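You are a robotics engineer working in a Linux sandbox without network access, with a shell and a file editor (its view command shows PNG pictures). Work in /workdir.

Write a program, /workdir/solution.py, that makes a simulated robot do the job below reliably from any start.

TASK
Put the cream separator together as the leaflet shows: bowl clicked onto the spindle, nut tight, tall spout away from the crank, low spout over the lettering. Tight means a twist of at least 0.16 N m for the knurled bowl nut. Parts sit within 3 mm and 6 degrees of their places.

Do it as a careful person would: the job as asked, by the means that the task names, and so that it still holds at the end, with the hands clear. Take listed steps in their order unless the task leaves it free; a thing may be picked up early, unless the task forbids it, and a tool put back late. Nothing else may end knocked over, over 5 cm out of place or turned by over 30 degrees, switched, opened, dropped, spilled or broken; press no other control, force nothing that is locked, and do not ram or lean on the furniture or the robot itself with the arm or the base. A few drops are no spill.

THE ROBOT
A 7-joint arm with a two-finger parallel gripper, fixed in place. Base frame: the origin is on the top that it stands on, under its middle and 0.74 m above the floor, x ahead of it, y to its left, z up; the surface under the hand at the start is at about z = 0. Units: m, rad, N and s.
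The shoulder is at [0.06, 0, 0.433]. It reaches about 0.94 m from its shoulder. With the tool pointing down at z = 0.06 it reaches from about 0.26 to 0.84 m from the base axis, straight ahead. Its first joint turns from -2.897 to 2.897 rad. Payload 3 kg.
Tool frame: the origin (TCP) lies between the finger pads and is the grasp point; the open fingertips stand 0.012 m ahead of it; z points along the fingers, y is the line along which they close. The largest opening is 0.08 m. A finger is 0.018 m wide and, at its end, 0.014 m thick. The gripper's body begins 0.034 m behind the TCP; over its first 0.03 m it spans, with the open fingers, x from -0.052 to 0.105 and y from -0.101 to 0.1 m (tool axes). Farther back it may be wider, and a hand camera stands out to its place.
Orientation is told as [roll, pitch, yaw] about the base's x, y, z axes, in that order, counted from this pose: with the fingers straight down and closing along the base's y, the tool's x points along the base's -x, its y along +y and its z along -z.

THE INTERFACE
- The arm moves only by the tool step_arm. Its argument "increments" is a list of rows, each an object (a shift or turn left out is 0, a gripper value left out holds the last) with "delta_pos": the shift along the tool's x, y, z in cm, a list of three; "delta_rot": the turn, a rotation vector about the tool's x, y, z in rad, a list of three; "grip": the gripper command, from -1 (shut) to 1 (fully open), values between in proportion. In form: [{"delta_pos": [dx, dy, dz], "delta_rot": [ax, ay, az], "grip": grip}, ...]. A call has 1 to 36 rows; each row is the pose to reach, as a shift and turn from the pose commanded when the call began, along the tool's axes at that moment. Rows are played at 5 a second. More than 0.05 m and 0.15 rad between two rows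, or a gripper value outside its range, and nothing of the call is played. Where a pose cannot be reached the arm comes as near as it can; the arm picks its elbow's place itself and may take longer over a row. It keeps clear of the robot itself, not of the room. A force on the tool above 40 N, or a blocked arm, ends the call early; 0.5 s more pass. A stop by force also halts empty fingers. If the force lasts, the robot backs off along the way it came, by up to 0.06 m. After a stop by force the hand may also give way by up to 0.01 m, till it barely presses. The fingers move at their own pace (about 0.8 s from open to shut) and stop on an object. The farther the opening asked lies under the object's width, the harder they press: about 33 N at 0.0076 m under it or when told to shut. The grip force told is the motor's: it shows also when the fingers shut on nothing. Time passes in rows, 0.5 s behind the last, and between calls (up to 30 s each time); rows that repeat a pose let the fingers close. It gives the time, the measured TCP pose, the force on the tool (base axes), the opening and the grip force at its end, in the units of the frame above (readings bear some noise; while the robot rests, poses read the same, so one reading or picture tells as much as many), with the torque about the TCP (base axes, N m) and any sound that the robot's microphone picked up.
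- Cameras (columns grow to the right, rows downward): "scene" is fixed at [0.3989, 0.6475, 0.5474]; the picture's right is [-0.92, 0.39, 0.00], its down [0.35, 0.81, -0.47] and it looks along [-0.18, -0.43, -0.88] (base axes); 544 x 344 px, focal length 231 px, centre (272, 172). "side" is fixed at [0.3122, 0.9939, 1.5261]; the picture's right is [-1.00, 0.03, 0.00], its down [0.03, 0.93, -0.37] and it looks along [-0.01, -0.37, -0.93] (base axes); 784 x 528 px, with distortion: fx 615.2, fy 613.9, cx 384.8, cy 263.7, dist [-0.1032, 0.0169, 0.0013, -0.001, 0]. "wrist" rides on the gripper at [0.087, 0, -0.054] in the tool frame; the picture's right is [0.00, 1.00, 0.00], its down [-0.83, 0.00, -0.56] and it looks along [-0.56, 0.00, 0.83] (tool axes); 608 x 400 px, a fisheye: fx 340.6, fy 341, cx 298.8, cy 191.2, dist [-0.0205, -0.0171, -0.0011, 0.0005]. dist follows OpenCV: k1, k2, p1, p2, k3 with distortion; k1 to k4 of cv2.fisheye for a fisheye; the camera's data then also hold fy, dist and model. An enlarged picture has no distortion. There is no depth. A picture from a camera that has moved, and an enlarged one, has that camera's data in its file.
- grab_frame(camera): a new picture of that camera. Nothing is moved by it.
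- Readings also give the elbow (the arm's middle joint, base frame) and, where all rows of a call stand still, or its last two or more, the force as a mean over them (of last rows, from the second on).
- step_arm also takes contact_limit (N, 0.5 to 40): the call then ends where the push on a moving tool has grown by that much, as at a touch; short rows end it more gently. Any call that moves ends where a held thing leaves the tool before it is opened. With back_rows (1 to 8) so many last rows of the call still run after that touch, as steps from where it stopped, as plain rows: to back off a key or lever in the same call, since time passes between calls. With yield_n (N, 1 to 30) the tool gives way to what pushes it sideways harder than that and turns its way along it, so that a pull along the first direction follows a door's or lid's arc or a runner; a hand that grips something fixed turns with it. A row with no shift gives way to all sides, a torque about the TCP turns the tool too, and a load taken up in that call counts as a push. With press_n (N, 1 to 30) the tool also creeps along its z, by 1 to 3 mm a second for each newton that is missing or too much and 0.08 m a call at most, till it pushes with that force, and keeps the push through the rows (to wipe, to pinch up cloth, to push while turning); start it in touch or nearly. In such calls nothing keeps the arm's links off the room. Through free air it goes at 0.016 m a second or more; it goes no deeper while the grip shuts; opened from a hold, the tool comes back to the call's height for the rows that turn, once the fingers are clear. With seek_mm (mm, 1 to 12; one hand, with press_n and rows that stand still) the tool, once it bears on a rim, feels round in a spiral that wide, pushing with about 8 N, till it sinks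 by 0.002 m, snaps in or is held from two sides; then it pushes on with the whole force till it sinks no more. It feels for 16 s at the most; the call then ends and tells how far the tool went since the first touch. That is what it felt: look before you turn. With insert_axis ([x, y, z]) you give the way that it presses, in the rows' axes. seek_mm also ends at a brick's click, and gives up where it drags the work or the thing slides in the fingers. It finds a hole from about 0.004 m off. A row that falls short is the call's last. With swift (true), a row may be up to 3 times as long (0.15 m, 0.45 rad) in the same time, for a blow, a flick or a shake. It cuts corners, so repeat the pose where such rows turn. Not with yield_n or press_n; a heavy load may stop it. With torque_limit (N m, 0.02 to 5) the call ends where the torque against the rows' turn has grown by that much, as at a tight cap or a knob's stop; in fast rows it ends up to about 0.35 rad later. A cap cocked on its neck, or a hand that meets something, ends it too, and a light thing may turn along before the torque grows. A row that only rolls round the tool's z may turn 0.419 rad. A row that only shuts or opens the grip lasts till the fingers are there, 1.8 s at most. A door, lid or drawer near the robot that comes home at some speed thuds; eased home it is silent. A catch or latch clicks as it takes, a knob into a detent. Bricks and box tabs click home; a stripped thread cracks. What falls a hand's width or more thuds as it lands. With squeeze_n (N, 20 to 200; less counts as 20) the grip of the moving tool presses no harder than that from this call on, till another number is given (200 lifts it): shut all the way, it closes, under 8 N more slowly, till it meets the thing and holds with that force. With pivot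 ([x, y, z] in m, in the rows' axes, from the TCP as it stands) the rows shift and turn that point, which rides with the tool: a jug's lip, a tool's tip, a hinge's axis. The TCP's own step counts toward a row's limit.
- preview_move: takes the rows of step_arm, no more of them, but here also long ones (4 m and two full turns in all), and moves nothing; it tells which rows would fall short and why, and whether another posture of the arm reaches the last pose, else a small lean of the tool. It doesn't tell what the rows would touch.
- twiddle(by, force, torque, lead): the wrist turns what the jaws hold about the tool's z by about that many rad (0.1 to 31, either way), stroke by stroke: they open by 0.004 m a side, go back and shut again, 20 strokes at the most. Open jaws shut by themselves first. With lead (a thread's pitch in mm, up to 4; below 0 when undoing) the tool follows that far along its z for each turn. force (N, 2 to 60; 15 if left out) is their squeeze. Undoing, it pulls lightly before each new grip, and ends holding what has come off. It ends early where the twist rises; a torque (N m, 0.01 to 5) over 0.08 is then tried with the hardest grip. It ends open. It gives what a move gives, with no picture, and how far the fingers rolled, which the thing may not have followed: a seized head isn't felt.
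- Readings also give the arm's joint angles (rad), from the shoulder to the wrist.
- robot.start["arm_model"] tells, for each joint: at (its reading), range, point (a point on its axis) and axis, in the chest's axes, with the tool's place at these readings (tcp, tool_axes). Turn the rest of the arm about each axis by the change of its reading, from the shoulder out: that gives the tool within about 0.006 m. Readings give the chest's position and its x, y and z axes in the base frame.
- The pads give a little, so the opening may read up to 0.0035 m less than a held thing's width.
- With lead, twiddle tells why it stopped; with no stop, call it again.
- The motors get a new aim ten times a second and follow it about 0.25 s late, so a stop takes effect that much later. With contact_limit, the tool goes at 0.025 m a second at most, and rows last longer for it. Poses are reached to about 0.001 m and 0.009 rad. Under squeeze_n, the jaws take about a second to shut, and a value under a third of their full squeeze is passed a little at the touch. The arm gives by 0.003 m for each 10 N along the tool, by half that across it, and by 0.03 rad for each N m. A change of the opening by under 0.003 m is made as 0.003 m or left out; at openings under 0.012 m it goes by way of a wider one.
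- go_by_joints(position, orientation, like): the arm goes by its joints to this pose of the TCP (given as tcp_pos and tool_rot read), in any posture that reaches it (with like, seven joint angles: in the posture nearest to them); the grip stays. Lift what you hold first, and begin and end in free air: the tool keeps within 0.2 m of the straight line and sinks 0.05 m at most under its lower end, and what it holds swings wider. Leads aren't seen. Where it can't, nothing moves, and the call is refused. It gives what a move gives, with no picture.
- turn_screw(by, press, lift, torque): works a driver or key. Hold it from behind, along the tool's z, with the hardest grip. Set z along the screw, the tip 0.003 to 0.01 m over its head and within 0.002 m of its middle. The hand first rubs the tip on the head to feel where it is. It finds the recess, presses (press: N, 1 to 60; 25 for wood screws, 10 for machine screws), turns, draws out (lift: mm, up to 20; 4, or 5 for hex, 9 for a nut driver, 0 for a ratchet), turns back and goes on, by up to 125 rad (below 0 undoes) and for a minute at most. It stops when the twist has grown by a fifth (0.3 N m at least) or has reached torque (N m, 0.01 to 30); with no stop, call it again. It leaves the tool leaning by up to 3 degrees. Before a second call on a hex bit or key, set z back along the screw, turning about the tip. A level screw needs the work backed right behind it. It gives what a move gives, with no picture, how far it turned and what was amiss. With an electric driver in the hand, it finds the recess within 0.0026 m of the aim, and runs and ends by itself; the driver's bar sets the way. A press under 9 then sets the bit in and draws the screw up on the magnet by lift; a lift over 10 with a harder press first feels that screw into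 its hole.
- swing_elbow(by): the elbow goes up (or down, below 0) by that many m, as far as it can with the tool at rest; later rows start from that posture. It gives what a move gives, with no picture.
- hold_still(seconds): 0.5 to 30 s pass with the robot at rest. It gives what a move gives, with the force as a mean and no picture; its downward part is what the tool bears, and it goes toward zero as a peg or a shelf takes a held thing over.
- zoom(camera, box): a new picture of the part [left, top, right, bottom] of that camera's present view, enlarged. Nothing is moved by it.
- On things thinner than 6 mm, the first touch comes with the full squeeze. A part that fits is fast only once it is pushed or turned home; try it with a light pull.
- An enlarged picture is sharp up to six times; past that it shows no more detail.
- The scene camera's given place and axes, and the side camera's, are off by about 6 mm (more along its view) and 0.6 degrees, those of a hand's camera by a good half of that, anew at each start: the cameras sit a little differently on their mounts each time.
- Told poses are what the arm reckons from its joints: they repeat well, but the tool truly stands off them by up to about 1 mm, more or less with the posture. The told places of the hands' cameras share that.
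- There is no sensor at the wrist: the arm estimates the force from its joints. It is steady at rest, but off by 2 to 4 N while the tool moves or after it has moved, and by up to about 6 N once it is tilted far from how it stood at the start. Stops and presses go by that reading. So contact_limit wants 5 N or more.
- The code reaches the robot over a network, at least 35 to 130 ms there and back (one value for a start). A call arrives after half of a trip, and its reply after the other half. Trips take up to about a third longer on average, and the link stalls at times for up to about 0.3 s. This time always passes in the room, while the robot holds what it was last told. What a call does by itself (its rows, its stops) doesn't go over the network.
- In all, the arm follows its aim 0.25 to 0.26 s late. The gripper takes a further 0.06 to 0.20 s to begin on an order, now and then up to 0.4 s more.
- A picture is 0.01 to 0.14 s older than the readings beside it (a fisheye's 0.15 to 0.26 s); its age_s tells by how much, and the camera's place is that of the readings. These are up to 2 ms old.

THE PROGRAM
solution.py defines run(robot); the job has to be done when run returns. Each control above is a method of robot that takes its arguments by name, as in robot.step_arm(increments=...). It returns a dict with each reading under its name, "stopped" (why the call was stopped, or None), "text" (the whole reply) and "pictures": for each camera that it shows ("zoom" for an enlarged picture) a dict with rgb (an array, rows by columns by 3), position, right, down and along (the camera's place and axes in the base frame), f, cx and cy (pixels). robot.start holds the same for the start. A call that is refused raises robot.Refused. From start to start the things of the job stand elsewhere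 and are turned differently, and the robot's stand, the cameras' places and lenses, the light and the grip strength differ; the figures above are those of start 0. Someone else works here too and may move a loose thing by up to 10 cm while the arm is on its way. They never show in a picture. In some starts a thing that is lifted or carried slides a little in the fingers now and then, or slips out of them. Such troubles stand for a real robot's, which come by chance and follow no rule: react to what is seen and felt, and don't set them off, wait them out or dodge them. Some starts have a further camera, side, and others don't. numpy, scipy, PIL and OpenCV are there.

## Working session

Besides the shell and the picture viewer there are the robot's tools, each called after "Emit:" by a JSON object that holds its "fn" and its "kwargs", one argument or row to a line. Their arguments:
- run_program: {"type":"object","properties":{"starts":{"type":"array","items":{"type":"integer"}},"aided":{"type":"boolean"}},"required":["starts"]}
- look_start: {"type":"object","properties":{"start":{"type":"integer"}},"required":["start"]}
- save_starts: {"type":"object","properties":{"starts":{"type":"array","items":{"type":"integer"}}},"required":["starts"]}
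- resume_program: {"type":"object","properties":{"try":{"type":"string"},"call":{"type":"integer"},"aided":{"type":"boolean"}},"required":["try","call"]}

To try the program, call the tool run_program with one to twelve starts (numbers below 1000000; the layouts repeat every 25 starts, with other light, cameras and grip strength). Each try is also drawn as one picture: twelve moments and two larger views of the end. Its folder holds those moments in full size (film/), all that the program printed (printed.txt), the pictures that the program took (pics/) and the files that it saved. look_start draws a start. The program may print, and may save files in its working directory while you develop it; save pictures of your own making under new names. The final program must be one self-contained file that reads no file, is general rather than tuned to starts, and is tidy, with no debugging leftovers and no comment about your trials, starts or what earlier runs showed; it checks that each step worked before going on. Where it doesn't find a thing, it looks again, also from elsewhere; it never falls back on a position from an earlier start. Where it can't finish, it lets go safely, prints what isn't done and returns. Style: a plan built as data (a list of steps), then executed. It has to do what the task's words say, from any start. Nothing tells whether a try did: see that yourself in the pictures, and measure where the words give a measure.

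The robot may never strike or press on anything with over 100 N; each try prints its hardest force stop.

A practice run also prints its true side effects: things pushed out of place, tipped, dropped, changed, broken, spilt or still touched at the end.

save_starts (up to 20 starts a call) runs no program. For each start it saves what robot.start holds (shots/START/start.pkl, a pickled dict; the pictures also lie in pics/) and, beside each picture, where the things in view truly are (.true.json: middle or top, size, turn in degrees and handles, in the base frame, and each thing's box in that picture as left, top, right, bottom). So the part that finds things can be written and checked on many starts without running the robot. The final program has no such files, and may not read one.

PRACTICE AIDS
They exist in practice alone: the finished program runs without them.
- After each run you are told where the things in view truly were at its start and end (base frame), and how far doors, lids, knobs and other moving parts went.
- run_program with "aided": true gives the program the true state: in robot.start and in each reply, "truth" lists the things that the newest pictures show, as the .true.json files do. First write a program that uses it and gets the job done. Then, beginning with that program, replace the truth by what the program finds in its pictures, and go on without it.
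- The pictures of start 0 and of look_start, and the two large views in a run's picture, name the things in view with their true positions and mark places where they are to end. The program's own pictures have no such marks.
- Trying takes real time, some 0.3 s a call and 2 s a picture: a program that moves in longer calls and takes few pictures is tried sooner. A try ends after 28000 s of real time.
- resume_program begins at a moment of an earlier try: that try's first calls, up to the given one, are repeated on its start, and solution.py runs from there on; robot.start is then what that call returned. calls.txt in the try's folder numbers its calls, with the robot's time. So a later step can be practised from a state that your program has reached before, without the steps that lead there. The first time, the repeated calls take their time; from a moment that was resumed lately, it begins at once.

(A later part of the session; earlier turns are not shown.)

```bash
cd /workdir && cat src/f_arm.py src/g_scene.py src/h_plan.py
```

```text
SHORT = "it fell short"


class Arm:
    """The robot's controls, in terms of poses in the base frame."""

    def __init__(self, robot):
        self.robot, self.reading = robot, robot.start
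        self.kinematics = Kinematics(robot.start)
        picture = robot.start["pictures"]["wrist"]
        self.lens = Lens(picture)
        self.mount = self.pose.inverse @ told_camera(picture)
        self.correction = Pose()             # from the camera's told place to its true one
        self.aim = self.pose                 # the pose last commanded, from which rows count
        self.closed_on = 0.0
        self.heard_click = False

    @property
    def pose(self):
        return tool_pose(self.reading)

    @property
    def gap(self):
        return self.reading["finger_gap"]

    @property
    def joints(self):
        return np.array(self.reading["joint angles"])

    def do(self, control, aim=None, **arguments):
        """Calls a control that is to end at the aim; gives the reason if it was stopped."""
        self.reading = getattr(self.robot, control)(**arguments)
        self.heard_click |= bool(re.search("^heard.*(snap|click)", self.reading["text"], re.MULTILINE))
        if aim is None or self.reading["stopped"] or apart(aim, self.pose) > 0.004:
            self.aim = self.pose
        else:
            self.aim = aim.shifted((self.pose.p - aim.p) / 2)
        return self.reading["stopped"]

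    def glide(self, *goals, pace=0.04, **options):
        """Moves the tool along straight lines through the goals, by at most `pace` a row."""
        path, last = [], self.aim
        for goal in goals:
            shift, vector = goal.p - last.p, turn_of(goal.R @ last.R.T)
            count = 1 + int(max(norm(shift) / pace, norm(vector) / 0.14))
            path += [last.turned(vector * k / count, last.p).shifted(shift * k / count) for k in range(1, count + 1)]
            last = goal
        while path:
            steps = [self.aim.inverse @ pose for pose in path[:18]]
            rows = [{"delta_pos": (100 * step.p).tolist(), "delta_rot": turn_of(step.R).tolist()} for step in steps]
            aim, path = path[len(rows) - 1], path[len(rows):]
            if self.do("step_arm", aim, increments=rows, **options) or apart(aim, self.pose) > 0.008:
                return self.reading["stopped"] or SHORT
        return None

    def swing_to(self, joints):
        """Goes through free air to that posture, or at least to its pose."""
        goal = self.kinematics.forward(joints)[0]
        orientation = Rotation.from_matrix(goal.R @ TOOL_DOWN).as_euler("xyz")
        try:
            return self.do("go_by_joints", goal, position=goal.p.tolist(), orientation=orientation.tolist(), like=joints.tolist())
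        except self.robot.Refused:
            return self.glide(goal)

    def travel(self, goal):
        """Goes to a pose high above everything; says whether it is within reach."""
        joints = self.kinematics.solve(goal)
        return joints is not None and not self.swing_to(joints)

    def set_gap(self, gap, **options):
        return self.do("step_arm", self.aim, increments=[{"grip": float(np.clip(gap / 0.04 - 1, -1, 1))}], **options)

    def close(self, force):
        if self.set_gap(0, squeeze_n=force):
            self.glide(self.aim.shifted(UP * MM))
            self.set_gap(0)
        self.closed_on = self.gap

    @property
    def gripping(self):
        return self.gap > max(MM, 0.6 * self.closed_on) and self.reading["finger_force"] > 3

    def aimed(self, point, distance, yaw, tilt=0.0, off=0.5):
        """The tool pose whose camera has the point at that distance, `off` rad from the fingers' direction."""
        R = turn(UP * yaw) @ turn([0, tilt, 0]) @ TOOL_DOWN
        return Pose(point - R @ (distance * np.array([-math.sin(off), 0, math.cos(off)]) + self.mount.p), R)

    def look(self, points=None, border=0.0):
        """A view from the hand once it has settled: all of it, or enlarged round the points."""
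        time.sleep(0.4)
        if points is None:
            picture = self.robot.grab_frame(camera="wrist")["pictures"]["wrist"]
        else:
            q = (self.pose @ self.mount @ self.correction).inverse(np.reshape(points, (-1, 3)))
            uv = self.lens.pixels(q)
            half = max(50, np.ptp(uv, axis=0).max() / 2 + border / norm(q).mean() * self.lens.focal[0])
            middle = np.clip((uv.min(0) + uv.max(0)) / 2, 50, self.lens.size - 50)
            box = np.clip([middle - half, middle + half], 0, self.lens.size).astype(int)
            picture = self.robot.zoom(camera="wrist", box=box.ravel().tolist())["pictures"]["zoom"]
        return View(picture, self.correction, Thing(Shape(*hand(self.gap).solids[:7]), self.pose))


# ---------------------------------------------------------------- the scene

def grid(centre, half_x, half_y, step):
    xs, ys = (np.arange(-half, half + step / 2, step) for half in (half_x, half_y))
    return centre(np.stack(np.meshgrid(xs, ys, [0.0]), -1).reshape(-1, 3))


def housing_in(view):
    """The best fit of the housing among the red places of the view."""
    spots = grid(Pose(UP * 0.01), 0.8, 0.8, 0.006)
    cups = spots + 0.1 * UP
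    red = view.within(view.pixels(cups)) & (norm(view.lookup(view.tint, cups) - RED) < 0.4)
    guesses = distinct(scan(HOUSING, 0, circle(24), view, spots[red], 0.004), 4)
    return max((fit(guess, [view], spread(0.004, 0.006, 0.015, 0.1)) for guess in guesses), key=lambda t: t.score, default=None)


def calibrate(housing, views, pad_views):
    """The camera's offset on its mount, and the housing's pose, on which all views agree."""
    doubt = np.r_[[0.004] * 3, [0.007] * 3, 0.02, 0.02, 0.001, 0.1]

    def matched(thing, view, off, error):
        alone = fit(thing, [view], off)
        points, uv, normals, weight = edge_matches(alone, view, 0.5 * MM)
        return view, thing, alone.pose.inverse(points), uv, normals * weight[:, None] * view.scale(thing.middle) / error

    def unpack(x):
        x = x * doubt
        return Pose(x[:3], turn(x[3:6])), upright([*(housing.pose.p[:2] + x[6:8]), 0.01 + x[8]], housing.pose.yaw + x[9])

    def misses(x):
        correction, pose = unpack(x)
        rows = [x]
        for view, thing, points, uv, normals in matches:
            points = (pose if thing is housing else thing.pose)(points)
            rows.append(((view.lens.pixels((view.told @ correction).inverse(points)) - uv) * normals).sum(1))
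        return np.concatenate(rows)

    matches = [matched(housing, view, spread(0.006, 0.005, 0.015, 0.03), 2 * MM) for view in views]
    rough = least_squares(misses, np.zeros(10)).x
    for view in pad_views:
        view.camera, view.gripper = view.told @ unpack(rough)[0], Thing(PADS, view.gripper.pose)
        matches.append(matched(view.gripper, view, spread(0.001, 0.001, 0.003, 0.003), 0.6 * MM))
    correction, pose = unpack(least_squares(misses, rough).x)
    return correction, Thing(HOUSING, pose)


def overlap(a, b):
    """Whether two things would take up the same room."""
    return norm(a.middle - b.middle) < a.shape.radius + b.shape.radius and (
        min(a.distance(b.cloud).min(), b.distance(a.cloud).min()) < -6 * MM or norm(a.middle - b.middle) < 0.015)


def borrowed(thing, view, known):
    """The share of the thing's edges that the view shows in front of known things, whose own they may be."""
    points = view.outline(thing, most=100)[0]
    behind = 2 * points - view.camera.p
    hidden = [other.hides(behind, view.camera.p) for other in known if other.shape is not HOLDER]
    return np.any(hidden, 0).mean() if len(points) else 1.0


def views_of(thing, views, others):
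    """Those of the views that show most of the thing."""
    return [view for view in views if view.shows(thinned(thing.cloud, 60), others).mean() > 0.8]


class Scene:
    """What is known of the things on the table."""

    def __init__(self, housing):
        self.mat = Thing(MAT, housing.pose)
        self.pedestal = Thing(PEDESTAL, Pose())
        self.fixtures = [self.pedestal, Thing(MAST, Pose())]
        self.stack = [housing]
        self.loose = []
        self.mirages = []                    # finds that a closer look did not bear out

    def things(self, *without):
        return [thing for thing in self.fixtures + self.stack + self.loose if thing not in without]

    def spots(self, centre, half_x, half_y, step=0.003):
        """Places round the centre where something could rest, on the mat or the table."""
        spots = grid(Pose([*centre[:2], self.mat.pose.p[2]], self.mat.pose.R), half_x, half_y, step)
        spots[self.mat.distance(spots) > MM, 2] -= 0.01
        return spots

    def grounded(self, thing, view):
        """The thing stood straight if nothing could tilt it, and slid along the line of sight till it rests."""
        ray = thing.middle - view.camera.p
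        over_mat = self.mat.distance(thing.sketch * [1, 1, 0] + 0.005 * UP) < 0
        if thing.pose.tilt < 0.2 and over_mat.all() == over_mat.any():
            thing = thing.at(thing.pose.turned(turn_of(swing(thing.pose.axis, UP)), thing.middle))
        for _ in range(2):
            thing = thing.shifted(-ray / ray[2] * np.clip(self.height(thing.cloud), -0.01, 0.01))
        return thing

    def search(self, shape, count, views, spots):
        """Up to `count` things of this shape on the spots, apart from those known."""
        known, fits, found = self.stack + self.loose, [], []
        for thing in known:
            if thing.shape is not HOLDER:
                spots = spots[norm((spots - thing.middle)[:, :2]) > 0.02]
        for tilt in shape.rests:
            yaws = circle(30) if tilt % math.pi else circle(24)[:6] if shape is HOLDER else [0]
            seen_in = {guess: view for view in views for guess in scan(shape, tilt, yaws, view, spots, 2 * MM)}
            for guess in distinct(seen_in, count + 3):
                view, showing = seen_in[guess], views_of(guess, views, known)
                thing = fit(guess, [view], spread(0.003, 0.003, 0.12, 0.2), known)
                if not shape.round and thing.score > 0.4:
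                    thing = best_spin(thing, [view], known)
                if len(showing) > 1:
                    thing = fit(thing, showing, spread(0.002, 0.003, 0.08, 0.05), known)
                thing.score -= (max(0, colour_miss(thing, [view], known) - 0.2) + (0.15 if tilt > 2 else 0)
                                + 0.6 * max(0, borrowed(thing, view, known) - 0.3))
                thing.score -= 0.15 * self.doubted(thing)
                fits.append(self.grounded(thing, view))
            found = []
            for thing in sorted(fits, key=lambda t: -t.score):
                if len(found) < count and thing.score > 0.4 and not any(overlap(thing, other) for other in known + found):
                    found.append(thing)
            if len(found) == count and found[-1].score > 0.6:
                break
        return found

    def take_stock(self, wanted, views, spots):
        """Forgets the loose things that are gone from their places, looks for those that are missing, and gives these."""
        for thing in list(self.loose):
            near = views_of(thing, views, self.things(thing))
            if near and max(fit(thing, [view], spread(0.003, 0.002, 0.04, 0.04)).score for view in near) < 0.36:
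                self.loose.remove(thing)
        old = len(self.loose)
        for shape in (TANK, CHAMBER, LOW_SPOUT, TALL_SPOUT, DISC, TOP_DISC, DISTRIBUTOR, FLOAT, HOLDER, HOOD, BOWL, NUT, STOPPER):
            count = wanted.count(shape) - len(self.loose_like(shape))
            if count > 0:
                self.loose += self.search(shape, count, views, spots)
        return self.loose[old:]

    def doubted(self, thing):
        return any(other.shape is thing.shape and norm(other.middle - thing.middle) < 0.02 for other in self.mirages)

    def on_stack(self, thing):
        return norm((thing.middle - self.mat.pose.p)[:2]) < 0.05

    def update(self, old, new):
        self.loose[self.loose.index(old)] = new
        return new

    def loose_like(self, shape):
        return [thing for thing in self.loose if thing.shape is shape]

    def height(self, points):
        """How far the lowest of the points is above the mat or the table."""
        return min(self.mat.distance(points).min(), points[:, 2].min() - self.mat.pose.p[2] + 0.01)


def boxed(points, low, high):
    for k in (2, 0, 1):
        points = points[(points[:, k] > low[k]) & (points[:, k] < high[k])]
    return points


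def room(thing, others, rises=(0,), ample=0.025):
    """The least distance between the thing, raised by each of the rises, and the others."""
    corners = thing.pose(list(itertools.product(*np.transpose(thing.shape.bounds))))
    low, high = corners.min(0) - ample, corners.max(0) + ample + UP * max(rises)
    clouds = [other.cloud for other in others if (other.middle + other.shape.radius > low).all()
              and (other.middle - other.shape.radius < high).all()]
    points = boxed(np.concatenate(clouds + [np.zeros((0, 3))]), low, high)
    points = thing.pose.inverse(np.concatenate([points[points[:, 2] > low[2] + rise] - UP * rise for rise in rises]))
    low, high = thing.shape.bounds
    return thing.shape.distance(boxed(points, low - ample, high + ample)).min(initial=ample)


# ---------------------------------------------------------------- the plan

@dataclass(frozen=True)
class Grip:
    """Where the pads bear on a part, in mm: at one of the `heights` on its axis, or on a wall `out` from it."""
    heights: tuple
    width: float
    depths: tuple            # how far ahead of the TCP that place may lie
    lean: float = 15.0       # the most that the fingers may lean from the part's axis, in degrees
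    out: float = 0.0
    flare: float = 0.0       # how far the faces that they bear on lean from that axis, in degrees
    plays: tuple = (8, 4)    # room left for each pad on the way in
    slack: float = 3.0       # and on the way out
    feel: float = 0.0        # how much deeper the fingers go, to a touch
    force: float = 200.0     # the most that they squeeze with, in N


@dataclass(frozen=True)
class Step:
    """One picture of the leaflet: a part, what it is centred on, and its foot's height (mm) above the mat."""
    name: str
    shape: Shape
    onto: Shape
    seat: float
    entry: float             # its foot's height where it first meets the others
    slide: float = 0.0       # how far above its seat it may be let go
    yaw: float = None        # degrees from the crank, for a spout
    finish: str = None       # what fastens it
    travel: float = 0.0      # and how much farther down that takes it


PLAN = [
    Step("bowl bottom", BOWL, HOUSING, 96.5, 125, finish="click", travel=1.5),
    Step("distributor", DISTRIBUTOR, BOWL, 102.3, 222.5, slide=75),
    *(Step(f"disc {k + 1}", DISC, BOWL, 112 + 10 * k, 222.5, slide=70) for k in range(6)),
    Step("top disc", TOP_DISC, BOWL, 172, 222.5, slide=30),
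    Step("hood", HOOD, BOWL, 102.3, 222.5, slide=10),
    Step("nut", NUT, BOWL, 210.2, 223.5, finish="tighten", travel=13.3),
    Step("tall spout", TALL_SPOUT, HOUSING, 118.3, 226, yaw=180),
    Step("low spout", LOW_SPOUT, TALL_SPOUT, 198.2, 226, yaw=-90),
    Step("float chamber", CHAMBER, LOW_SPOUT, 232.2, 240),
    Step("float", FLOAT, CHAMBER, 242.2, 272, slide=8),
    Step("tank", TANK, CHAMBER, 262.5, 272),
    Step("stopper", STOPPER, TANK, 273.7, 289, slide=4),
]
TORQUE, PITCH = 0.25, 2      # of the nut, in N m and mm
SPOUTS = TALL_SPOUT, LOW_SPOUT

GRIPS = {
    BOWL: [Grip((100, 60, 80, 40), 15.8, (2,), lean=135, plays=(10, 4))],
    DISTRIBUTOR: [Grip((19.5,), 26, (8,))],
    DISC: [Grip((21.5,), 26, (9.2,))],
    TOP_DISC: [Grip((22,), 26, (9,))],
    HOOD: [Grip((104.2,), 32, (8.7,)), Grip((69, 45, 20), 68, (7,), lean=135, plays=(6, 4))],
    NUT: [Grip((8,), 31, (6, 2, 9), lean=105)],
    TALL_SPOUT: [Grip((80,), 4, (5,), out=47.9, plays=(8, 4, 2.2))],
    LOW_SPOUT: [Grip((33,), 4, (4,), out=47.9)],
    CHAMBER: [Grip((29,), 58, (3,))],
    FLOAT: [Grip((20,), 12, (7, 10), plays=(8, 4, 1.6), slack=1.6)],
    TANK: [Grip((60,), 4, (4,), out=62.5, flare=7.1)],
    STOPPER: [Grip((70, 75), 22, (3, 6, 9), lean=135, plays=(6, 4)), Grip((46, 25), 9.6, (8.5,), lean=135, plays=(6, 4)),
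              Grip((70,), 19.7, (18.3,), lean=0, flare=90, plays=(4.5,), feel=3, force=20),
              Grip((70,), 20.5, (18.3,), lean=105, flare=77, plays=(5,), feel=3, force=20),
              Grip((73,), 24.8, (3, 6, 9), lean=135, out=1.4, flare=25, plays=(4,)),
              Grip((75,), 24.4, (3, 6, 9), lean=135, out=5, flare=45, plays=(4,))],
}
```

```bash
cd /workdir && cat src/i_grasp.py
```

```text
# ---------------------------------------------------------------- choosing how to hold

COLUMN = np.r_[0, 0.008, 0.018, np.arange(0.03, 0.36, 0.03)]
STEEPEST = math.radians(62)


def squared_up(thing):
    """A round thing's pose spun so that its x axis lies the way it leans."""
    if not thing.shape.round:
        return thing
    axis = thing.pose.axis
    return thing.at(Pose(thing.pose.p, turn(UP * bearing(axis)) @ turn([0, thing.pose.tilt, 0])))


@dataclass
class Hold:
    """The tool's pose in a part's axes, the gaps to go in with, to close on and to
    leave with, and a cost for being less than ideal."""
    shape: Shape
    grip: Grip
    pose: Pose
    opening: float
    width: float
    release: float
    cost: float


@lru_cache
def holds(shape):
    found, spins = [], [upright([0, 0, 0], yaw) for yaw in circle(24)]
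    for rank, grip in enumerate(GRIPS[shape]):
        leans, sides = np.radians(np.arange(-grip.lean, grip.lean + 1, 15)), (1, -1) if grip.out or grip.flare else (0,)
        for lean, height, depth, side in itertools.product(leans, grip.heights, grip.depths, sides):
            R = turn([-side * math.radians(grip.flare), 0, 0]) @ turn([0, lean, 0]) @ TOOL_DOWN
            pose = Pose(([0, side * grip.out, height] - depth * R[:, 2]) * MM, R)
            if shape.round and room(Thing(hand((grip.width + 4) * MM), pose), [Thing(shape, Pose())]) < MM / 2:
                continue
            for tight, play in enumerate(grip.plays):
                gaps = np.minimum(grip.width + 2 * np.array([play, 0, grip.slack]), 80) * MM
                cost = 3 * angle_between(R[:, 2], -UP) + 2 * (rank + tight) + 0.3 * (grip.depths.index(depth) + grip.heights.index(height))
                found += [Hold(shape, grip, spin @ pose, *gaps, cost) for spin in spins]
    return found


def downward(pose, hold, steepest=STEEPEST):
    """Whether the fingers point down well enough when they so hold a part at that pose."""
    return -pose.R[2] @ hold.pose.axis > math.cos(steepest)


def between(first, last, step):
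    return np.linspace(first, last, 2 + int(abs(last - first).max() / step))


def waypoints(postures, step=0.3):
    """Few postures along the given ones, the first left out and none farther than a step from the one before."""
    fine = [joints for first, last in zip(postures, postures[1:]) for joints in between(first, last, 0.1)[1:]]
    kept = [postures[0]]
    for joints, following in zip(fine, fine[1:] + [np.inf]):
        if abs(following - kept[-1]).max() > step:
            kept.append(joints)
    return kept[1:]


def crowding(clearance):
    return (max(0, 0.014 - clearance) / 0.004) ** 2 if clearance > 1.5 * MM else np.inf


def cheapest(options, cost_of, good):
    """The least (cost, result) among the options, each a (least possible cost, ...) tuple."""
    best = np.inf, None
    for least, *option in sorted(options, key=lambda option: option[0]):
        if least >= best[0]:
            break
        cost, result = cost_of(*option, best[0] - least)
        if least + cost < best[0]:
            best = least + cost, result
        if best[0] < least + good:
            break
    return best


@dataclass
class Berth:
    """The poses in which a part may be set down, how far above them it may be let go,
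    and the steepest that the fingers may then stand."""
    poses: list
    slide: float = 0.0
    steepest: float = STEEPEST


class Planner:
    """Finds tool poses that the arm can reach and that keep the hand clear."""

    def __init__(self, kinematics, scene):
        self.kinematics, self.scene = kinematics, scene
        self.tried = []                      # tool poses that have been tried on the present part

    def awkwardness(self, tool):
        """A quick guess at how much the wrist is strained."""
        outward = heading(self.kinematics.azimuth(tool.p))
        level = swing(tool.axis, -UP) @ tool.R @ TOOL_DOWN
        roll = abs(wrap(bearing(level[:, 0]) - bearing(outward) - math.pi / 4))
        return 0.1 * roll + 3 * max(0, roll - 2.2) + 1.5 * angle_between(tool.axis, -UP) ** 2

    def forearm_room(self, joints, *without):
        return room(self.kinematics.forearm(joints), self.scene.things(self.scene.pedestal, *without), ample=0.05)

    def strain(self, tool, part):
        """The cost of the arm's posture, there and a little above."""
        postures = [self.kinematics.solve(tool)]
        while postures[-1] is not None and len(postures) < 3:
            postures.append(self.kinematics.solve(tool.shifted(UP * 0.05 * len(postures)), postures[-1]))
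        if postures[-1] is None:
            return np.inf
        joints, clearance = postures[0], self.forearm_room(postures[0], part)
        if clearance < 0.02:
            return np.inf
        margin = np.minimum(joints - self.kinematics.low, self.kinematics.high - joints)[[4, 5, 6]].min()
        return 8 * max(0, 0.4 - margin) + 2 * abs(joints[2]) + 10 * max(map(self.kinematics.cramp, postures)) + 100 * (0.05 - clearance)

    def is_clear(self, first, last, load, by_joints):
        """Whether arm and load (in tool axes) keep clear of everything between two postures."""
        scene = self.scene
        for joints in between(first, last, 0.1):
            pose = self.kinematics.forward(joints)[0]
            arm = self.forearm_room(joints) if by_joints else room(Thing(WRIST, pose), scene.things(scene.pedestal))
            if arm < 0.018 or any(min(scene.height(swept.sketch), room(swept, scene.things())) < 0.018
                                  for swept in (thing.at(pose @ thing.pose) for thing in load)):
                return False
        return True

    def route(self, start, joints, goal, load, by_joints):
        """The postures straight up from the start and from the goal, as far as the lowest clear way between them."""
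        columns = [joints], [self.kinematics.solve(goal)]
        if columns[1][0] is None:
            raise Trouble("a pose is out of the arm's reach")
        for height in np.arange(min(start.p[2], goal.p[2]), 0.66, 0.025):
            for pose, column in zip((start, goal), columns):
                higher = self.kinematics.solve(pose.shifted(UP * (height - pose.p[2])), column[-1]) if height > pose.p[2] else None
                if higher is not None and self.forearm_room(higher) > 0.01 and (
                        abs(higher - column[-1]).max() < 0.3 or self.is_clear(column[-1], higher, load, True)):
                    column.append(higher)
            if self.is_clear(columns[0][-1], columns[1][-1], load, by_joints):
                return columns
        return None

    def may_descend(self, top, joints, bottom):
        """Whether the forearm, from this posture at the top, stays clear on the way to the bottom."""
        for share in np.linspace(0, 1, 5):
            joints = self.kinematics.solve(bottom.shifted((top.p - bottom.p) * (1 - share)), joints)
            if joints is None or self.forearm_room(joints) < 0.014:
                return False
        return True

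    def pick_cost(self, part, hold, limit=np.inf):
        tool = part.pose @ hold.pose
        gripper = Thing(hand(hold.opening), tool)
        if self.scene.height(gripper.sketch) < MM or room(gripper, [part], COLUMN[:7]) < MM:
            return np.inf
        cost = crowding(room(gripper, self.scene.things(part), COLUMN)) + 5 * sum(apart(tool, old) < 0.04 for old in self.tried)
        return cost + self.strain(tool, part) if cost < limit else np.inf

    def place(self, part, hold, berth):
        """The cost of the best way to set a part so held in the berth, and the part's pose at release."""
        others, needed = self.scene.things(part), (hold.release - hold.width) / 2

        def cost_of(pose, limit):
            rise = 0.0
            while True:
                gripper = Thing(hand(hold.release), (pose @ hold.pose).shifted(UP * rise))
                clearance = min(room(gripper, others, COLUMN[:8]), self.scene.height(gripper.sketch) + MM)
                if clearance > needed or rise >= berth.slide:
                    break
                rise = min(berth.slide, rise + needed - clearance + MM)
            if clearance < MM:
                return np.inf, None
            cost = crowding(clearance + 0.004) + 20 * rise
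            return cost + (self.strain(gripper.pose, part) if cost < limit else 0), pose.shifted(UP * rise)

        return cheapest([(self.awkwardness(pose @ hold.pose), pose) for pose in berth.poses
                         if downward(pose, hold, berth.steepest)], cost_of, 0.3 + 20 * berth.slide)

    def grasp(self, part, berth):
        """The best hold for taking the part to the berth, or None."""
        def cost_of(hold, limit):
            cost = self.pick_cost(part, hold, limit)
            return cost + (self.place(part, hold, berth)[0] if cost < limit else 0), hold

        options = [(hold.cost + self.awkwardness(part.pose @ hold.pose), hold) for hold in holds(part.shape)
                   if downward(part.pose, hold) and any(downward(pose, hold, berth.steepest) for pose in berth.poses[:1])]
        return cheapest(options, cost_of, 1.0 + 20 * berth.slide)[1]

    def way_out(self, part, gripper):
        """The sideways shift, if any is needed, after which the part comes up from under its neighbours."""
        others, rises = self.scene.things(part), np.arange(0.004, 0.2, 0.006)
        enough = min(2 * MM, room(part, others) - MM)

        def cost_of(shift, limit):
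            stations = [UP * 0.002 + shift * k for k in (0.33, 0.67, 1)]
            clearance = min(room(part.shifted(shift), others, rises), room(gripper.shifted(shift), others, COLUMN),
                            *(room(thing.shifted(by), others) + MM for by in stations for thing in (part, gripper)))
            return max(0, 0.005 - clearance), shift

        if room(part, others, rises) > enough:
            return np.zeros(3)
        shifts = [length * heading(angle) for length in (0, 0.01, 0.02, 0.03, 0.045) for angle in circle(12 if length else 1)]
        return cheapest([(0.02 * norm(shift), shift) for shift in shifts], cost_of, 1e-6)[1]

    def free_spots(self, part):
        """A few places with room round them, each wholly on the mat or wholly off it."""
        scene = self.scene
        spots = scene.spots(scene.mat.pose([0, 0.06, 0]), 0.36, 0.18, 0.02)
        spots = spots[abs(scene.mat.pose.inverse(spots)[:, 1] - MAT.bounds[1][1]) > part.shape.radius]
        brink = np.maximum(0, -0.04 - scene.mat.pose.inverse(spots)[:, 1])
        others = np.concatenate([thinned(thing.cloud, 400) for thing in scene.things(part)])
        free = np.array([norm((others - spot)[:, :2]).min() for spot in spots])
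        worth = np.minimum(free, 0.13) - 0.3 * (abs(norm(spots) - 0.5) + brink) - 0.05 * norm(spots - part.middle) + spots[:, 2]
        best = []
        for spot in spots[np.argsort(-worth)]:
            if len(best) < 4 and all(norm(spot - other) > 0.06 for other in best):
                best.append(spot)
        return best

    def berths(self, part, seat=None):
        """Where to take the part, best first: to its seat, to stand free, or to lie where it is easier to take."""
        def clear(tilt, spot):
            poses = [resting(part.shape, tilt, yaw).shifted(spot) for yaw in self.kinematics.azimuth(spot) + circle(12)]
            return [pose for pose in poses if room(part.at(pose), self.scene.things(part), COLUMN[:7]) > 0.01]

        if seat:
            yield seat
        spots, onward = self.free_spots(part), seat
        if part.shape is not STOPPER:
            onward = Berth([pose for spot in spots[:2] for pose in clear(0, spot)], 0.008)
            yield onward
        if part.pose.tilt > 1 or part.shape is STOPPER:
            for spot in spots:
                poses = clear(max(part.shape.rests), spot)[::2]
                yield Berth([pose for pose in poses if not onward or self.grasp(part.at(pose), onward)], 0.008)

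    def within_reach(self, part, limit=np.inf):
        return any(self.pick_cost(part, hold) < limit for hold in holds(part.shape) if downward(part.pose, hold))

    def any_grasp(self, part, seat):
        if self.within_reach(part):
            return next(filter(None, (self.grasp(part, berth) for berth in self.berths(part, seat))), None)

    def in_the_way(self, part, seat):
        """The neighbours of a part that can't be taken, those first whose going would free it."""
        def rank(other):
            self.scene.loose.remove(other)
            freed = self.any_grasp(part, seat)
            self.scene.loose.append(other)
            return not freed, other.distance(part.cloud).min()

        return sorted([other for other in self.scene.loose if other.shape in GRIPS and other.shape is not part.shape
                       and other.distance(part.cloud).min() < 0.12], key=rank)

    def pusher(self, part, push):
        """The tool's pose from which the shut fingers can make that push, or None."""
        scene, way, others = self.scene, unit(push), self.scene.things(part)
        for lift, lean, yaw in itertools.product((0.002, 0.012), (0, -0.2, 0.2), circle(4)):
            R = turn(way * lean) @ turn(UP * (bearing(way) + yaw)) @ TOOL_DOWN
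            tips = Thing(Shape(*hand(0).solids[:2]), Pose(R=R)).sketch
            level = part.cloud[:, 2].min() + lift
            met = part.cloud[part.cloud[:, 2] > level + 0.003]
            if not len(met):
                break
            behind = met[met @ way < (met @ way).min() + 0.003].mean(0) - way * ((tips @ way).max() + 0.008)
            start = Thing(hand(0), Pose([*behind[:2], level - tips[:, 2].min()], R))
            track = [start.shifted((push + 0.008 * way) * share) for share in np.linspace(0, 1, 5)]
            if (all(scene.height(at.sketch) > MM and room(at, others, COLUMN) > 3 * MM for at in track)
                    and all(self.strain(at.pose, part) < 4 for at in track[::4])):
                return start.pose
        return None

    def shove(self, part):
        """The tool's first and last pose for a push after which the part could be taken, or None."""
        others = self.scene.things(part)
        enough = min(0, room(part, others)) - 4 * MM

        def cost_of(push, limit):
            stations = [part.shifted(push * share) for share in np.linspace(0.1, 1, 10)]
            start = all(room(at, others) > enough and self.scene.height(at.sketch) > -4 * MM
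                        for at in stations) and self.pusher(part, push)
            self.scene.loose.remove(part)
            freed = start and self.within_reach(stations[-1], 5)
            self.scene.loose.append(part)
            return (0, (start, start.shifted(push + 0.008 * unit(push)))) if freed else (np.inf, None)

        pushes = [length * heading(bearing(part.pose.axis) + angle) for length in (0.03, 0.05, 0.075, 0.1, 0.13) for angle in circle(36)]
        return cheapest([(norm(push) + 0.05 * abs(np.cross(unit(push), part.pose.axis)[2]), push) for push in pushes], cost_of, 1)[1]
```

```bash
cd /workdir && cat src/j_job.py
```

```text
# ---------------------------------------------------------------- doing it

class Job:
    def __init__(self, robot):
        self.arm = Arm(robot)
        self.kinematics = self.arm.kinematics
        self.scene = self.planner = None
        self.held = self.origin = None       # the hold on the part between the pads, and where that was taken
        self.astray = None                   # a part that has left the hand and has not been seen since
        self.surveys = self.attempts = 0     # attempts at the seat with the present hold

    @property
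    def carried(self):
        return Thing(self.held.shape, self.arm.pose @ self.held.pose.inverse)

    @property
    def remaining(self):
        return PLAN[len(self.scene.stack) - 1:] if self.scene else PLAN

    # ----- getting about

    def check_hold(self):
        if self.held and not self.arm.gripping:
            self.astray, self.held = self.carried, None
            raise Trouble("it slipped out of the fingers")

    def glide(self, *goals, **options):
        """Moves the tool; says why it was stopped, if it was."""
        stopped = self.arm.glide(*goals, **options)
        self.check_hold()
        return stopped

    def reach(self, *goals, **options):
        """Moves the tool through free air; says whether it got to the last goal."""
        for _ in range(3):
            stopped = self.glide(*goals, **options)
            if stopped not in (None, SHORT):
                self.glide(self.arm.aim.shifted(UP * 0.03), contact_limit=10)
                raise Trouble(f"the arm was stopped: {stopped}")
            goals, miss = goals[-1:], apart(goals[-1], self.arm.pose)
            if miss < 0.003 or miss > 0.03:
                break
        return miss < 0.005

    def rise(self, by, **options):
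        self.reach(self.arm.aim.shifted(UP * by), **options)

    def cross(self, goal, by_joints):
        """Goes up and across to above the goal; says whether it got there."""
        arm, kinematics = self.arm, self.kinematics
        load = [Thing(hand(round(arm.gap, 2)), Pose())] + ([self.carried.at(self.held.pose.inverse)] if self.held else [])
        up, down = self.planner.route(arm.aim, arm.joints, goal, load, by_joints) or (None, None)
        if not up or not by_joints and any(map(kinematics.cramp, up + down)):
            return False
        if not by_joints:
            return self.reach(*(kinematics.forward(joints)[0] for joints in between(up[-1], down[-1], 0.1)))
        for joints in waypoints(up) + waypoints([up[-1], down[-1]], 0.6) + waypoints(down[:0:-1] or down):
            stopped = arm.swing_to(joints)
            self.check_hold()
            if stopped not in (None, SHORT):
                raise Trouble(f"the arm was stopped: {stopped}")
        return norm((arm.pose.p - goal.p)[:2]) < 0.01

    def move(self, goal, onward=0.0):
        """Up, across and down again, in a posture in which the arm can go `onward` farther down."""
        arm, bottom = self.arm, goal.shifted(-UP * onward)
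        if not any(self.cross(goal, by_joints) and self.planner.may_descend(arm.pose, arm.joints, bottom)
                   for by_joints in (False, True)):
            raise Trouble("there is no clear way for the arm")
        slow = np.arange(min(arm.aim.p[2] - goal.p[2], 0.09), 0.004, -0.013)
        if apart(arm.aim, goal) > 0.002 and not self.reach(*(goal.shifted(UP * height) for height in slow), goal):
            raise Trouble("the arm falls short of a pose")

    # ----- looking

    def over(self, point, height):
        """The tool pose for looking down on the table round the point."""
        slant = math.atan2(max(0.03, norm(point[:2]) - 0.52), height)
        return self.arm.aimed(point, height / math.cos(slant), self.kinematics.azimuth(point), 0.47 - slant, 0.47)

    def view_over(self, point, half, height):
        self.move(self.over(point, height))
        return self.arm.look(point, half)

    def find_housing(self):
        """Finds the housing, and from several sides of it the true seat of the camera."""
        arm, first = self.arm, self.kinematics.azimuth(self.arm.pose.p)
        arm.set_gap(0.08)
        for azimuth in first + np.array([0, -0.5, 0.5, -1, 1]):
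            arm.travel(self.over(0.5 * heading(azimuth), 0.6))
            housing = housing_in(arm.look())
            if housing and housing.score > 0.55:
                break
        else:
            raise Trouble("the housing is not to be seen")
        views, pad_views = [], []
        for distance, yaw, tilt, off in ((0.34, -1.5, 0.55, 0.45), (0.35, -1.2, 0, 0.6), (0.31, 0, 0.3, 0.3), (0.48, 0.3, 0, 0.35),
                                         (0.35, 1.5, 0, 0.6), (0.33, 1.5, 0.55, 0.7), (0.32, 3.1, -0.1, 0.4)):
            pose = arm.aimed(housing.middle, distance, self.kinematics.azimuth(housing.middle) + yaw, tilt, off)
            if arm.travel(pose):
                views.append(arm.look(housing.cloud, 0.015))
                if len(views) % 2:
                    pad_views.append(arm.look(arm.pose(PADS.sketch), 0.012))
        doubt = spread(0.006, 0.005, 0.015, 0.03)
        housing = max((housing.at(upright(housing.pose.p, housing.pose.yaw + yaw)) for yaw in circle(4)),
                      key=lambda turned: sum(fit(turned, [view], doubt).score for view in views[::2]))
        arm.correction, housing = calibrate(housing, views, pad_views)
        self.scene = Scene(housing)
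        self.planner = Planner(self.kinematics, self.scene)

    def find_leaflet(self):
        frame = self.scene.mat.pose
        self.arm.travel(self.over(frame([0.29, 0.26, 0.05]), 0.54))
        view = self.arm.look()
        spots = self.scene.spots(frame([0.38, 0.22, 0]), 0.2, 0.12, 0.006) * [1, 1, 0]
        guesses = distinct(scan(LEAFLET, 0, frame.yaw + np.arange(-0.5, 0.5, 0.04), view, spots, 0.004), 5)
        self.scene.fixtures.append(max((fit(guess, [view], spread(0.006, 0.001, 0.005, 0.04)) for guess in guesses),
                                       key=lambda thing: thing.score))

    def take_stock(self, views, spots):
        """Brings the list of loose things up to date; a spout is seen from above, where nothing hides its tube."""
        scene = self.scene
        for thing in scene.take_stock([step.shape for step in self.remaining] + [HOLDER], views, spots):
            if thing.shape in SPOUTS:
                view, others = [self.view_over(thing.middle, 0.13, 0.33)], scene.things(thing)
                scene.update(thing, best_spin(fit(thing, view, spread(0.003, 0.003, 0.05), others), view, others))

    def survey(self):
        """Looks along the whole table for the loose parts, each time from other places."""
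        frame, count = self.scene.mat.pose, 5 + self.surveys % 3
        across, height = (0.02, -0.06, 0.1)[self.surveys % 3], (0.52, 0.46, 0.42)[self.surveys % 3]
        self.surveys += 1
        self.arm.set_gap(0.08)
        views = [self.view_over(frame([x, across, 0]), 0.52 * height, height) for x in np.linspace(0.44, -0.44, count)]
        self.take_stock(views, self.scene.spots(frame([0, 0.04, 0]), 0.62, 0.28))

    def look_round(self, point):
        """Looks for what has moved near the point."""
        self.rise(0.03)
        self.arm.set_gap(0.08)
        self.take_stock([self.view_over(point * [1, 1, 0], 0.2, 0.46)], self.scene.spots(point, 0.16, 0.16))

    def inspect(self, thing):
        """The thing as seen from where the hand is now; None where too little of it is in view."""
        others, view = self.scene.things(thing), self.arm.look(thing.sketch, 0.02)
        if len(view.outline(thing, others)[0]) < 40:
            return None
        seen = fit(thing, [view], spread(0.004, 0.003, 0.06, 0.05), others)
        if seen.score < 0.6:
            seen = max(seen, fit(thing, [view], spread(0.01, 0.005, 0.15, 0.2), others), key=lambda t: t.score)
        seen.score -= max(0, colour_miss(seen, [view], others) - 0.25)
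        if seen.pose.tilt > 1 and abs(self.scene.height(seen.cloud)) < 0.005:
            seen = self.scene.grounded(seen, view)
        return like_spun(seen, thing)

    def in_hand(self):
        """Measures how the part sits between the pads."""
        tool, part = self.arm.pose, self.carried
        view = self.arm.look(part.sketch, 0.02)
        slips = [np.r_[size * axis, 0, 0, 0] for size, axis in zip((0.002, 0.0005, 0.002), tool.R.T)]
        twists = [size * np.r_[np.cross(axis, part.middle - tool.p), axis] for size, axis in zip((0.02, 0.08, 0.03), tool.R.T)]
        doubt = np.array(slips + twists)
        seen = fit(part, [view], doubt, self.scene.stack)
        if seen.score < 0.65:
            seen = max(seen, fit(part, [view], 3 * doubt, self.scene.stack), key=lambda t: t.score)
        if seen.score > 0.35:
            self.held = replace(self.held, pose=like_spun(seen, part).pose.inverse @ tool)

    # ----- taking a part

    def look_closely(self, part, gripper):
        """Corrects the places of the part and of what stands close to it or to the gripper."""
        scene = self.scene
        near = [thing for thing in scene.loose if thing is not part
                and min(room(gripper, [thing], COLUMN[:5]), room(part, [thing]) + 0.008) < 0.015]
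        for thing in near + [part]:
            seen = self.inspect(thing)
            if seen and seen.score > 0.45:
                seen = scene.update(thing, seen)
            elif thing is part or seen and seen.score < 0.2 and not scene.doubted(thing):
                scene.loose.remove(thing)
                scene.mirages.append(thing)
                self.look_round(thing.middle)
                raise Trouble("things are not where they were")
        return seen

    def approach(self, part, seat=None):
        """Hovers over the part, ready to take it; gives it with the hold, or None if the hand has no room."""
        scene, planner = self.scene, self.planner
        for second_look in (False, True, True):
            part = scene.update(part, squared_up(part))
            hold = planner.any_grasp(part, seat)
            if second_look and not hold:
                break
            self.arm.set_gap(hold.opening if hold else 0.08)
            if hold:
                tool = part.pose @ hold.pose
                planner.tried.append(tool)
                hover = part.cloud[:, 2].max() + 0.045 - tool.p[2]
                self.move(tool.shifted(UP * hover), hover)
            else:
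                tool = upright(part.middle) @ Pose(R=TOOL_DOWN)
                self.move(self.over(part.middle, 0.3))
            part = self.look_closely(part, Thing(hand(hold.opening if hold else 0.08), tool))
            if hold and planner.pick_cost(part, hold) < np.inf:
                return part, hold
        return None

    def choose(self, step):
        """Hovers over a part for the step, or else over one that keeps the hand from it."""
        scene, seat = self.scene, self.berth(step)
        if not scene.loose_like(step.shape):
            self.survey()
        if not scene.loose_like(step.shape):
            self.astray = Thing(step.shape, self.seat(step))
            raise Trouble("it is not to be seen on the table")
        for part in sorted(scene.loose_like(step.shape), key=lambda thing: -thing.score):
            if part in scene.loose and (found := self.approach(part, seat)):
                return found
        part = scene.loose_like(step.shape)[0]
        if not scene.on_stack(part):
            for other in self.planner.in_the_way(part, seat):
                if other in scene.loose and (found := self.approach(other)):
                    return found
            self.shove(scene.loose_like(step.shape)[0])
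        raise Trouble("there was no room for the hand round it")

    def shove(self, part):
        """Pushes the part gently out of a corner, if there is a way."""
        start, end = self.planner.shove(part) or (None, None)
        if start:
            self.arm.set_gap(0)
            self.move(start.shifted(UP * 0.03), 0.03)
            if self.lower(start, 0.002, contact_limit=6):
                self.glide(end, contact_limit=8, pace=0.005)
                self.reach(self.arm.aim.shifted(0.004 * unit(start.p - end.p)))
            self.scene.loose.remove(part)
            self.look_round(part.middle + (end.p - start.p) / 2)

    def pick(self, step):
        arm, (part, hold) = self.arm, self.choose(step)
        tool = part.pose @ hold.pose
        self.reach(tool.shifted((arm.aim.p - tool.p) * UP), tool.shifted(UP * 0.022), pace=0.012)
        if not self.lower(tool, 0.002, hold.grip.feel * MM, contact_limit=6):
            self.look_round(part.middle)
            raise Trouble("the fingers met something on the way down")
        shift = self.planner.way_out(part, Thing(hand(hold.width), tool))
        arm.close(hold.grip.force)
        if not (arm.gripping and -0.004 < arm.gap - hold.width < 0.003):
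            arm.set_gap(hold.opening)
            self.look_round(part.middle)
            raise Trouble("the fingers did not close on it as they should")
        self.scene.loose.remove(part)
        self.planner.tried.clear()
        self.held, self.origin, self.attempts = hold, part.pose.shifted(shift), 0
        if shift.any():
            self.reach(arm.aim.shifted(UP * 0.002), arm.aim.shifted(UP * 0.002 + shift), pace=0.005)
        self.rise(0.04, pace=0.011)
        self.in_hand()

    # ----- setting a part down

    def seat(self, step):
        housing, base = self.scene.stack[0].pose, next(thing.pose for thing in self.scene.stack if thing.shape is step.onto)
        mouth = base(UP * (housing.p[2] + step.entry * MM - base.p[2]))
        return upright([*mouth[:2], housing.p[2] + step.seat * MM], housing.yaw + math.radians(step.yaw or 0))

    def berth(self, step, yaws=None):
        yaws = [0] if step.yaw is not None else circle(12) if yaws is None else yaws
        return Berth([self.seat(step) @ upright([0, 0, 0], yaw) for yaw in yaws], step.slide * MM,
                     0.1 if step.finish == "tighten" else STEEPEST + 0.1)

    def holding(self, pose):
        """The tool's pose that puts the held part at this one."""
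        return pose @ self.held.pose

    def lower(self, goal, within, beyond=0.0, **feel):
        """Goes straight down to the goal's height, or to a touch `beyond` it; says whether the tool got within so much."""
        for _ in range(5):
            before = self.arm.pose.p[2]
            self.glide(self.arm.aim.shifted(UP * (goal.p[2] - beyond - self.arm.aim.p[2])), **feel)
            if self.arm.pose.p[2] < goal.p[2] + within:
                return True
            if self.arm.pose.p[2] > before - 0.001:
                break
        return False

    def let_go(self):
        self.arm.set_gap(self.held.release)
        self.astray, self.held = self.carried, None
        self.rise(0.055, pace=0.014)
        self.arm.set_gap(0.07)

    def park(self, seat=None):
        """Sets the held part down on a free place, such that it can be taken from there to the seat."""
        places = (self.planner.place(self.carried, self.held, berth)[1]
                  for berth in self.planner.berths(self.carried, seat) if berth is not seat)
        goal = next(filter(None, places), self.origin)
        over = goal.shifted(UP * 0.025)
        self.move(self.holding(over), 0.025)
        self.in_hand()
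        self.reach(self.holding(over), pace=0.012)
        self.lower(self.holding(goal), 0.002, 0.003, contact_limit=6, pace=0.003)
        self.let_go()
        self.scene.loose.append(self.astray)
        self.astray = None

    def set_down_here(self):
        self.lower(self.arm.aim.shifted(-UP * self.scene.height(self.carried.cloud)), 0.002, contact_limit=6)
        self.let_go()

    def line_up(self, step):
        """Holds the part over its seat; gives the pose at which to let go, or None if the hold does not allow it."""
        seat, yaws = self.seat(step), None
        for _ in range(5):
            goal = self.planner.place(self.carried, self.held, self.berth(step, yaws))[1]
            if goal is None:
                if yaws is None:
                    return None
                yaws = None
                continue
            yaws, height = [goal.yaw - seat.yaw], seat.p[2] + (step.entry - step.seat + 22) * MM - goal.p[2]
            self.move(self.holding(goal.shifted(UP * height)), height)
            self.in_hand()
            if apart(self.carried.pose, goal.shifted(UP * height)) < 0.006:
                return goal
        raise Trouble("it will not stay still in the fingers")

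    def insert(self, step, goal):
        """Lowers the lined-up part to the goal, giving way to what guides it."""
        seat = self.seat(step)
        above = goal.shifted(UP * (seat.p[2] + (step.entry - step.seat + 6) * MM - goal.p[2]))
        self.reach(self.holding(above), pace=0.012)
        beyond = 0.003 if goal.p[2] < seat.p[2] + MM else 0
        goal = goal.shifted(UP * step.travel * MM)
        if self.lower(self.holding(goal), 0.0025, beyond, pace=0.003, yield_n=3, contact_limit=10):
            return
        self.in_hand()
        if self.carried.pose.p[2] > goal.p[2] + 0.0025:
            self.arm.do("step_arm", increments=[{}] * 4, press_n=8, seek_mm=3, insert_axis=(-UP @ self.arm.pose.R).tolist())
            if not self.lower(self.holding(goal), 0.0025, beyond, pace=0.003, yield_n=3, contact_limit=10):
                self.glide(self.holding(self.carried.pose.shifted(UP * (above.p[2] - self.carried.pose.p[2]))), pace=0.006, yield_n=3)
                raise Trouble("it does not go down")

    def click(self, step):
        """Presses the part down, each time harder, till it is heard to snap in."""
        for force in (14, 22, 30, 37):
            if not self.arm.heard_click:
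                self.glide(self.arm.aim.shifted(-UP * 0.02), contact_limit=force, pace=0.003)
        if not self.arm.heard_click:
            self.rise(0.04, pace=0.005)
            raise Trouble("it does not click home")

    def tighten(self, step):
        """Runs the nut down till the twist rises with it on its seat; else takes it off again."""
        for _ in range(4):
            stopped = self.arm.do("twiddle", by=25, force=20, torque=TORQUE, lead=PITCH)
            if stopped:
                break
        if "twist" in (stopped or "") and self.carried.pose.p[2] < self.seat(step).p[2] + 0.003:
            return
        for _ in range(4):
            if self.arm.do("twiddle", by=-25, force=30, torque=2 * TORQUE, lead=-PITCH):
                break
        self.let_go()
        raise Trouble("it does not run down tight")

    def place(self, step):
        """Takes the held part to its seat; or sets it down again, if it is another or the hold won't do."""
        if self.held.shape is not step.shape:
            return self.park()
        self.attempts += 1
        goal = self.line_up(step) if self.attempts < 3 else None
        if goal is None:
            return self.park(self.berth(step))
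        self.arm.heard_click = False
        self.insert(step, goal)
        if step.finish:
            getattr(self, step.finish)(step)
        self.let_go()
        self.account_for(step, fastened=bool(step.finish))

    def account_for(self, step, fastened=False):
        """Finds out where the part went that left the hand: onto its seat, or elsewhere."""
        scene, part, seat = self.scene, self.astray, self.seat(step)
        if part.shape is not step.shape or norm((part.middle - seat.p)[:2]) > 0.1:
            self.astray = None
            return self.look_round(part.middle)
        seated = part.at(upright(seat.p, part.pose.yaw if step.yaw is None else seat.yaw))
        azimuth, rim, views = self.kinematics.azimuth(seat.p), part.shape.bounds[1][1], []
        for pose in (self.over(seated.middle, 0.3) if part.shape in SPOUTS else None,
                     *(self.arm.aimed(seated.middle, 0.25, azimuth + yaw) for yaw in (0.0, 1.2))):
            if pose:
                self.move(pose)
            views.append(self.arm.look(np.vstack([seated.sketch, part.sketch]), 0.06 if part.shape in SPOUTS else 0.02))
            seen = max((fit(guess, views, spread(0.0015, 0.004, 0.03, 0.05), scene.stack) for guess in (seated, part)),
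                       key=lambda thing: thing.score)
            if part.shape in SPOUTS:
                seen = best_spin(seen, views, scene.stack)
            off = seated.pose.inverse @ seen.pose
            good = (seen.score > 0.5 and norm(off.p[:2]) < 0.0028 and -0.005 < off.p[2] < 0.0022
                    and off.tilt < min(0.08, 0.0018 / rim) and (step.yaw is None or abs(off.yaw) < 0.07))
            if good:
                break
        self.astray = None
        if fastened or good and not step.finish:
            return scene.stack.append(seen if good else seated)
        if seen.score > 0.5 and off.p[2] > -0.005:
            if not step.finish and norm(off.p) < 0.005 and off.tilt < 0.1 and not self.planner.within_reach(seen):
                print(f"{step.name}: it may sit up to {norm(off.p) / MM:.0f} mm off, where the fingers cannot get at it")
                return scene.stack.append(seen)
            scene.loose.append(seen)
            raise Trouble("it does not sit right")
        self.look_round(part.middle)
        raise Trouble("it is not on its seat")

    def fit_part(self, step):
        """Works at the step till the part is seen on its seat."""
        for _ in range(18):
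            try:
                if self.astray:
                    self.account_for(step)
                elif self.held:
                    self.place(step)
                else:
                    self.pick(step)
            except (Trouble, self.arm.robot.Refused) as trouble:
                print(f"{step.name}: {trouble}")
            if step not in self.remaining:
                return
        raise Trouble(f"the {step.name} would not go on")

    def withdraw(self):
        """Sets down what is in the hand, and takes the hand clear."""
        for set_down in (self.park, self.park, self.set_down_here):
            try:
                if self.held:
                    set_down()
                return self.rise(max(0.0, 0.5 - self.arm.pose.p[2]))
            except (Trouble, self.arm.robot.Refused) as trouble:
                print(f"On withdrawing: {trouble}")


def run(robot):
    job = Job(robot)
    try:
        job.find_housing()
        job.find_leaflet()
        job.survey()
        for step in PLAN:
            job.fit_part(step)
    except (Trouble, robot.Refused) as trouble:
        print(f"Stopped: {trouble}. Not done: {', '.join(step.name for step in job.remaining)}.")
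    else:
        print("The separator is together.")
    job.withdraw()
```

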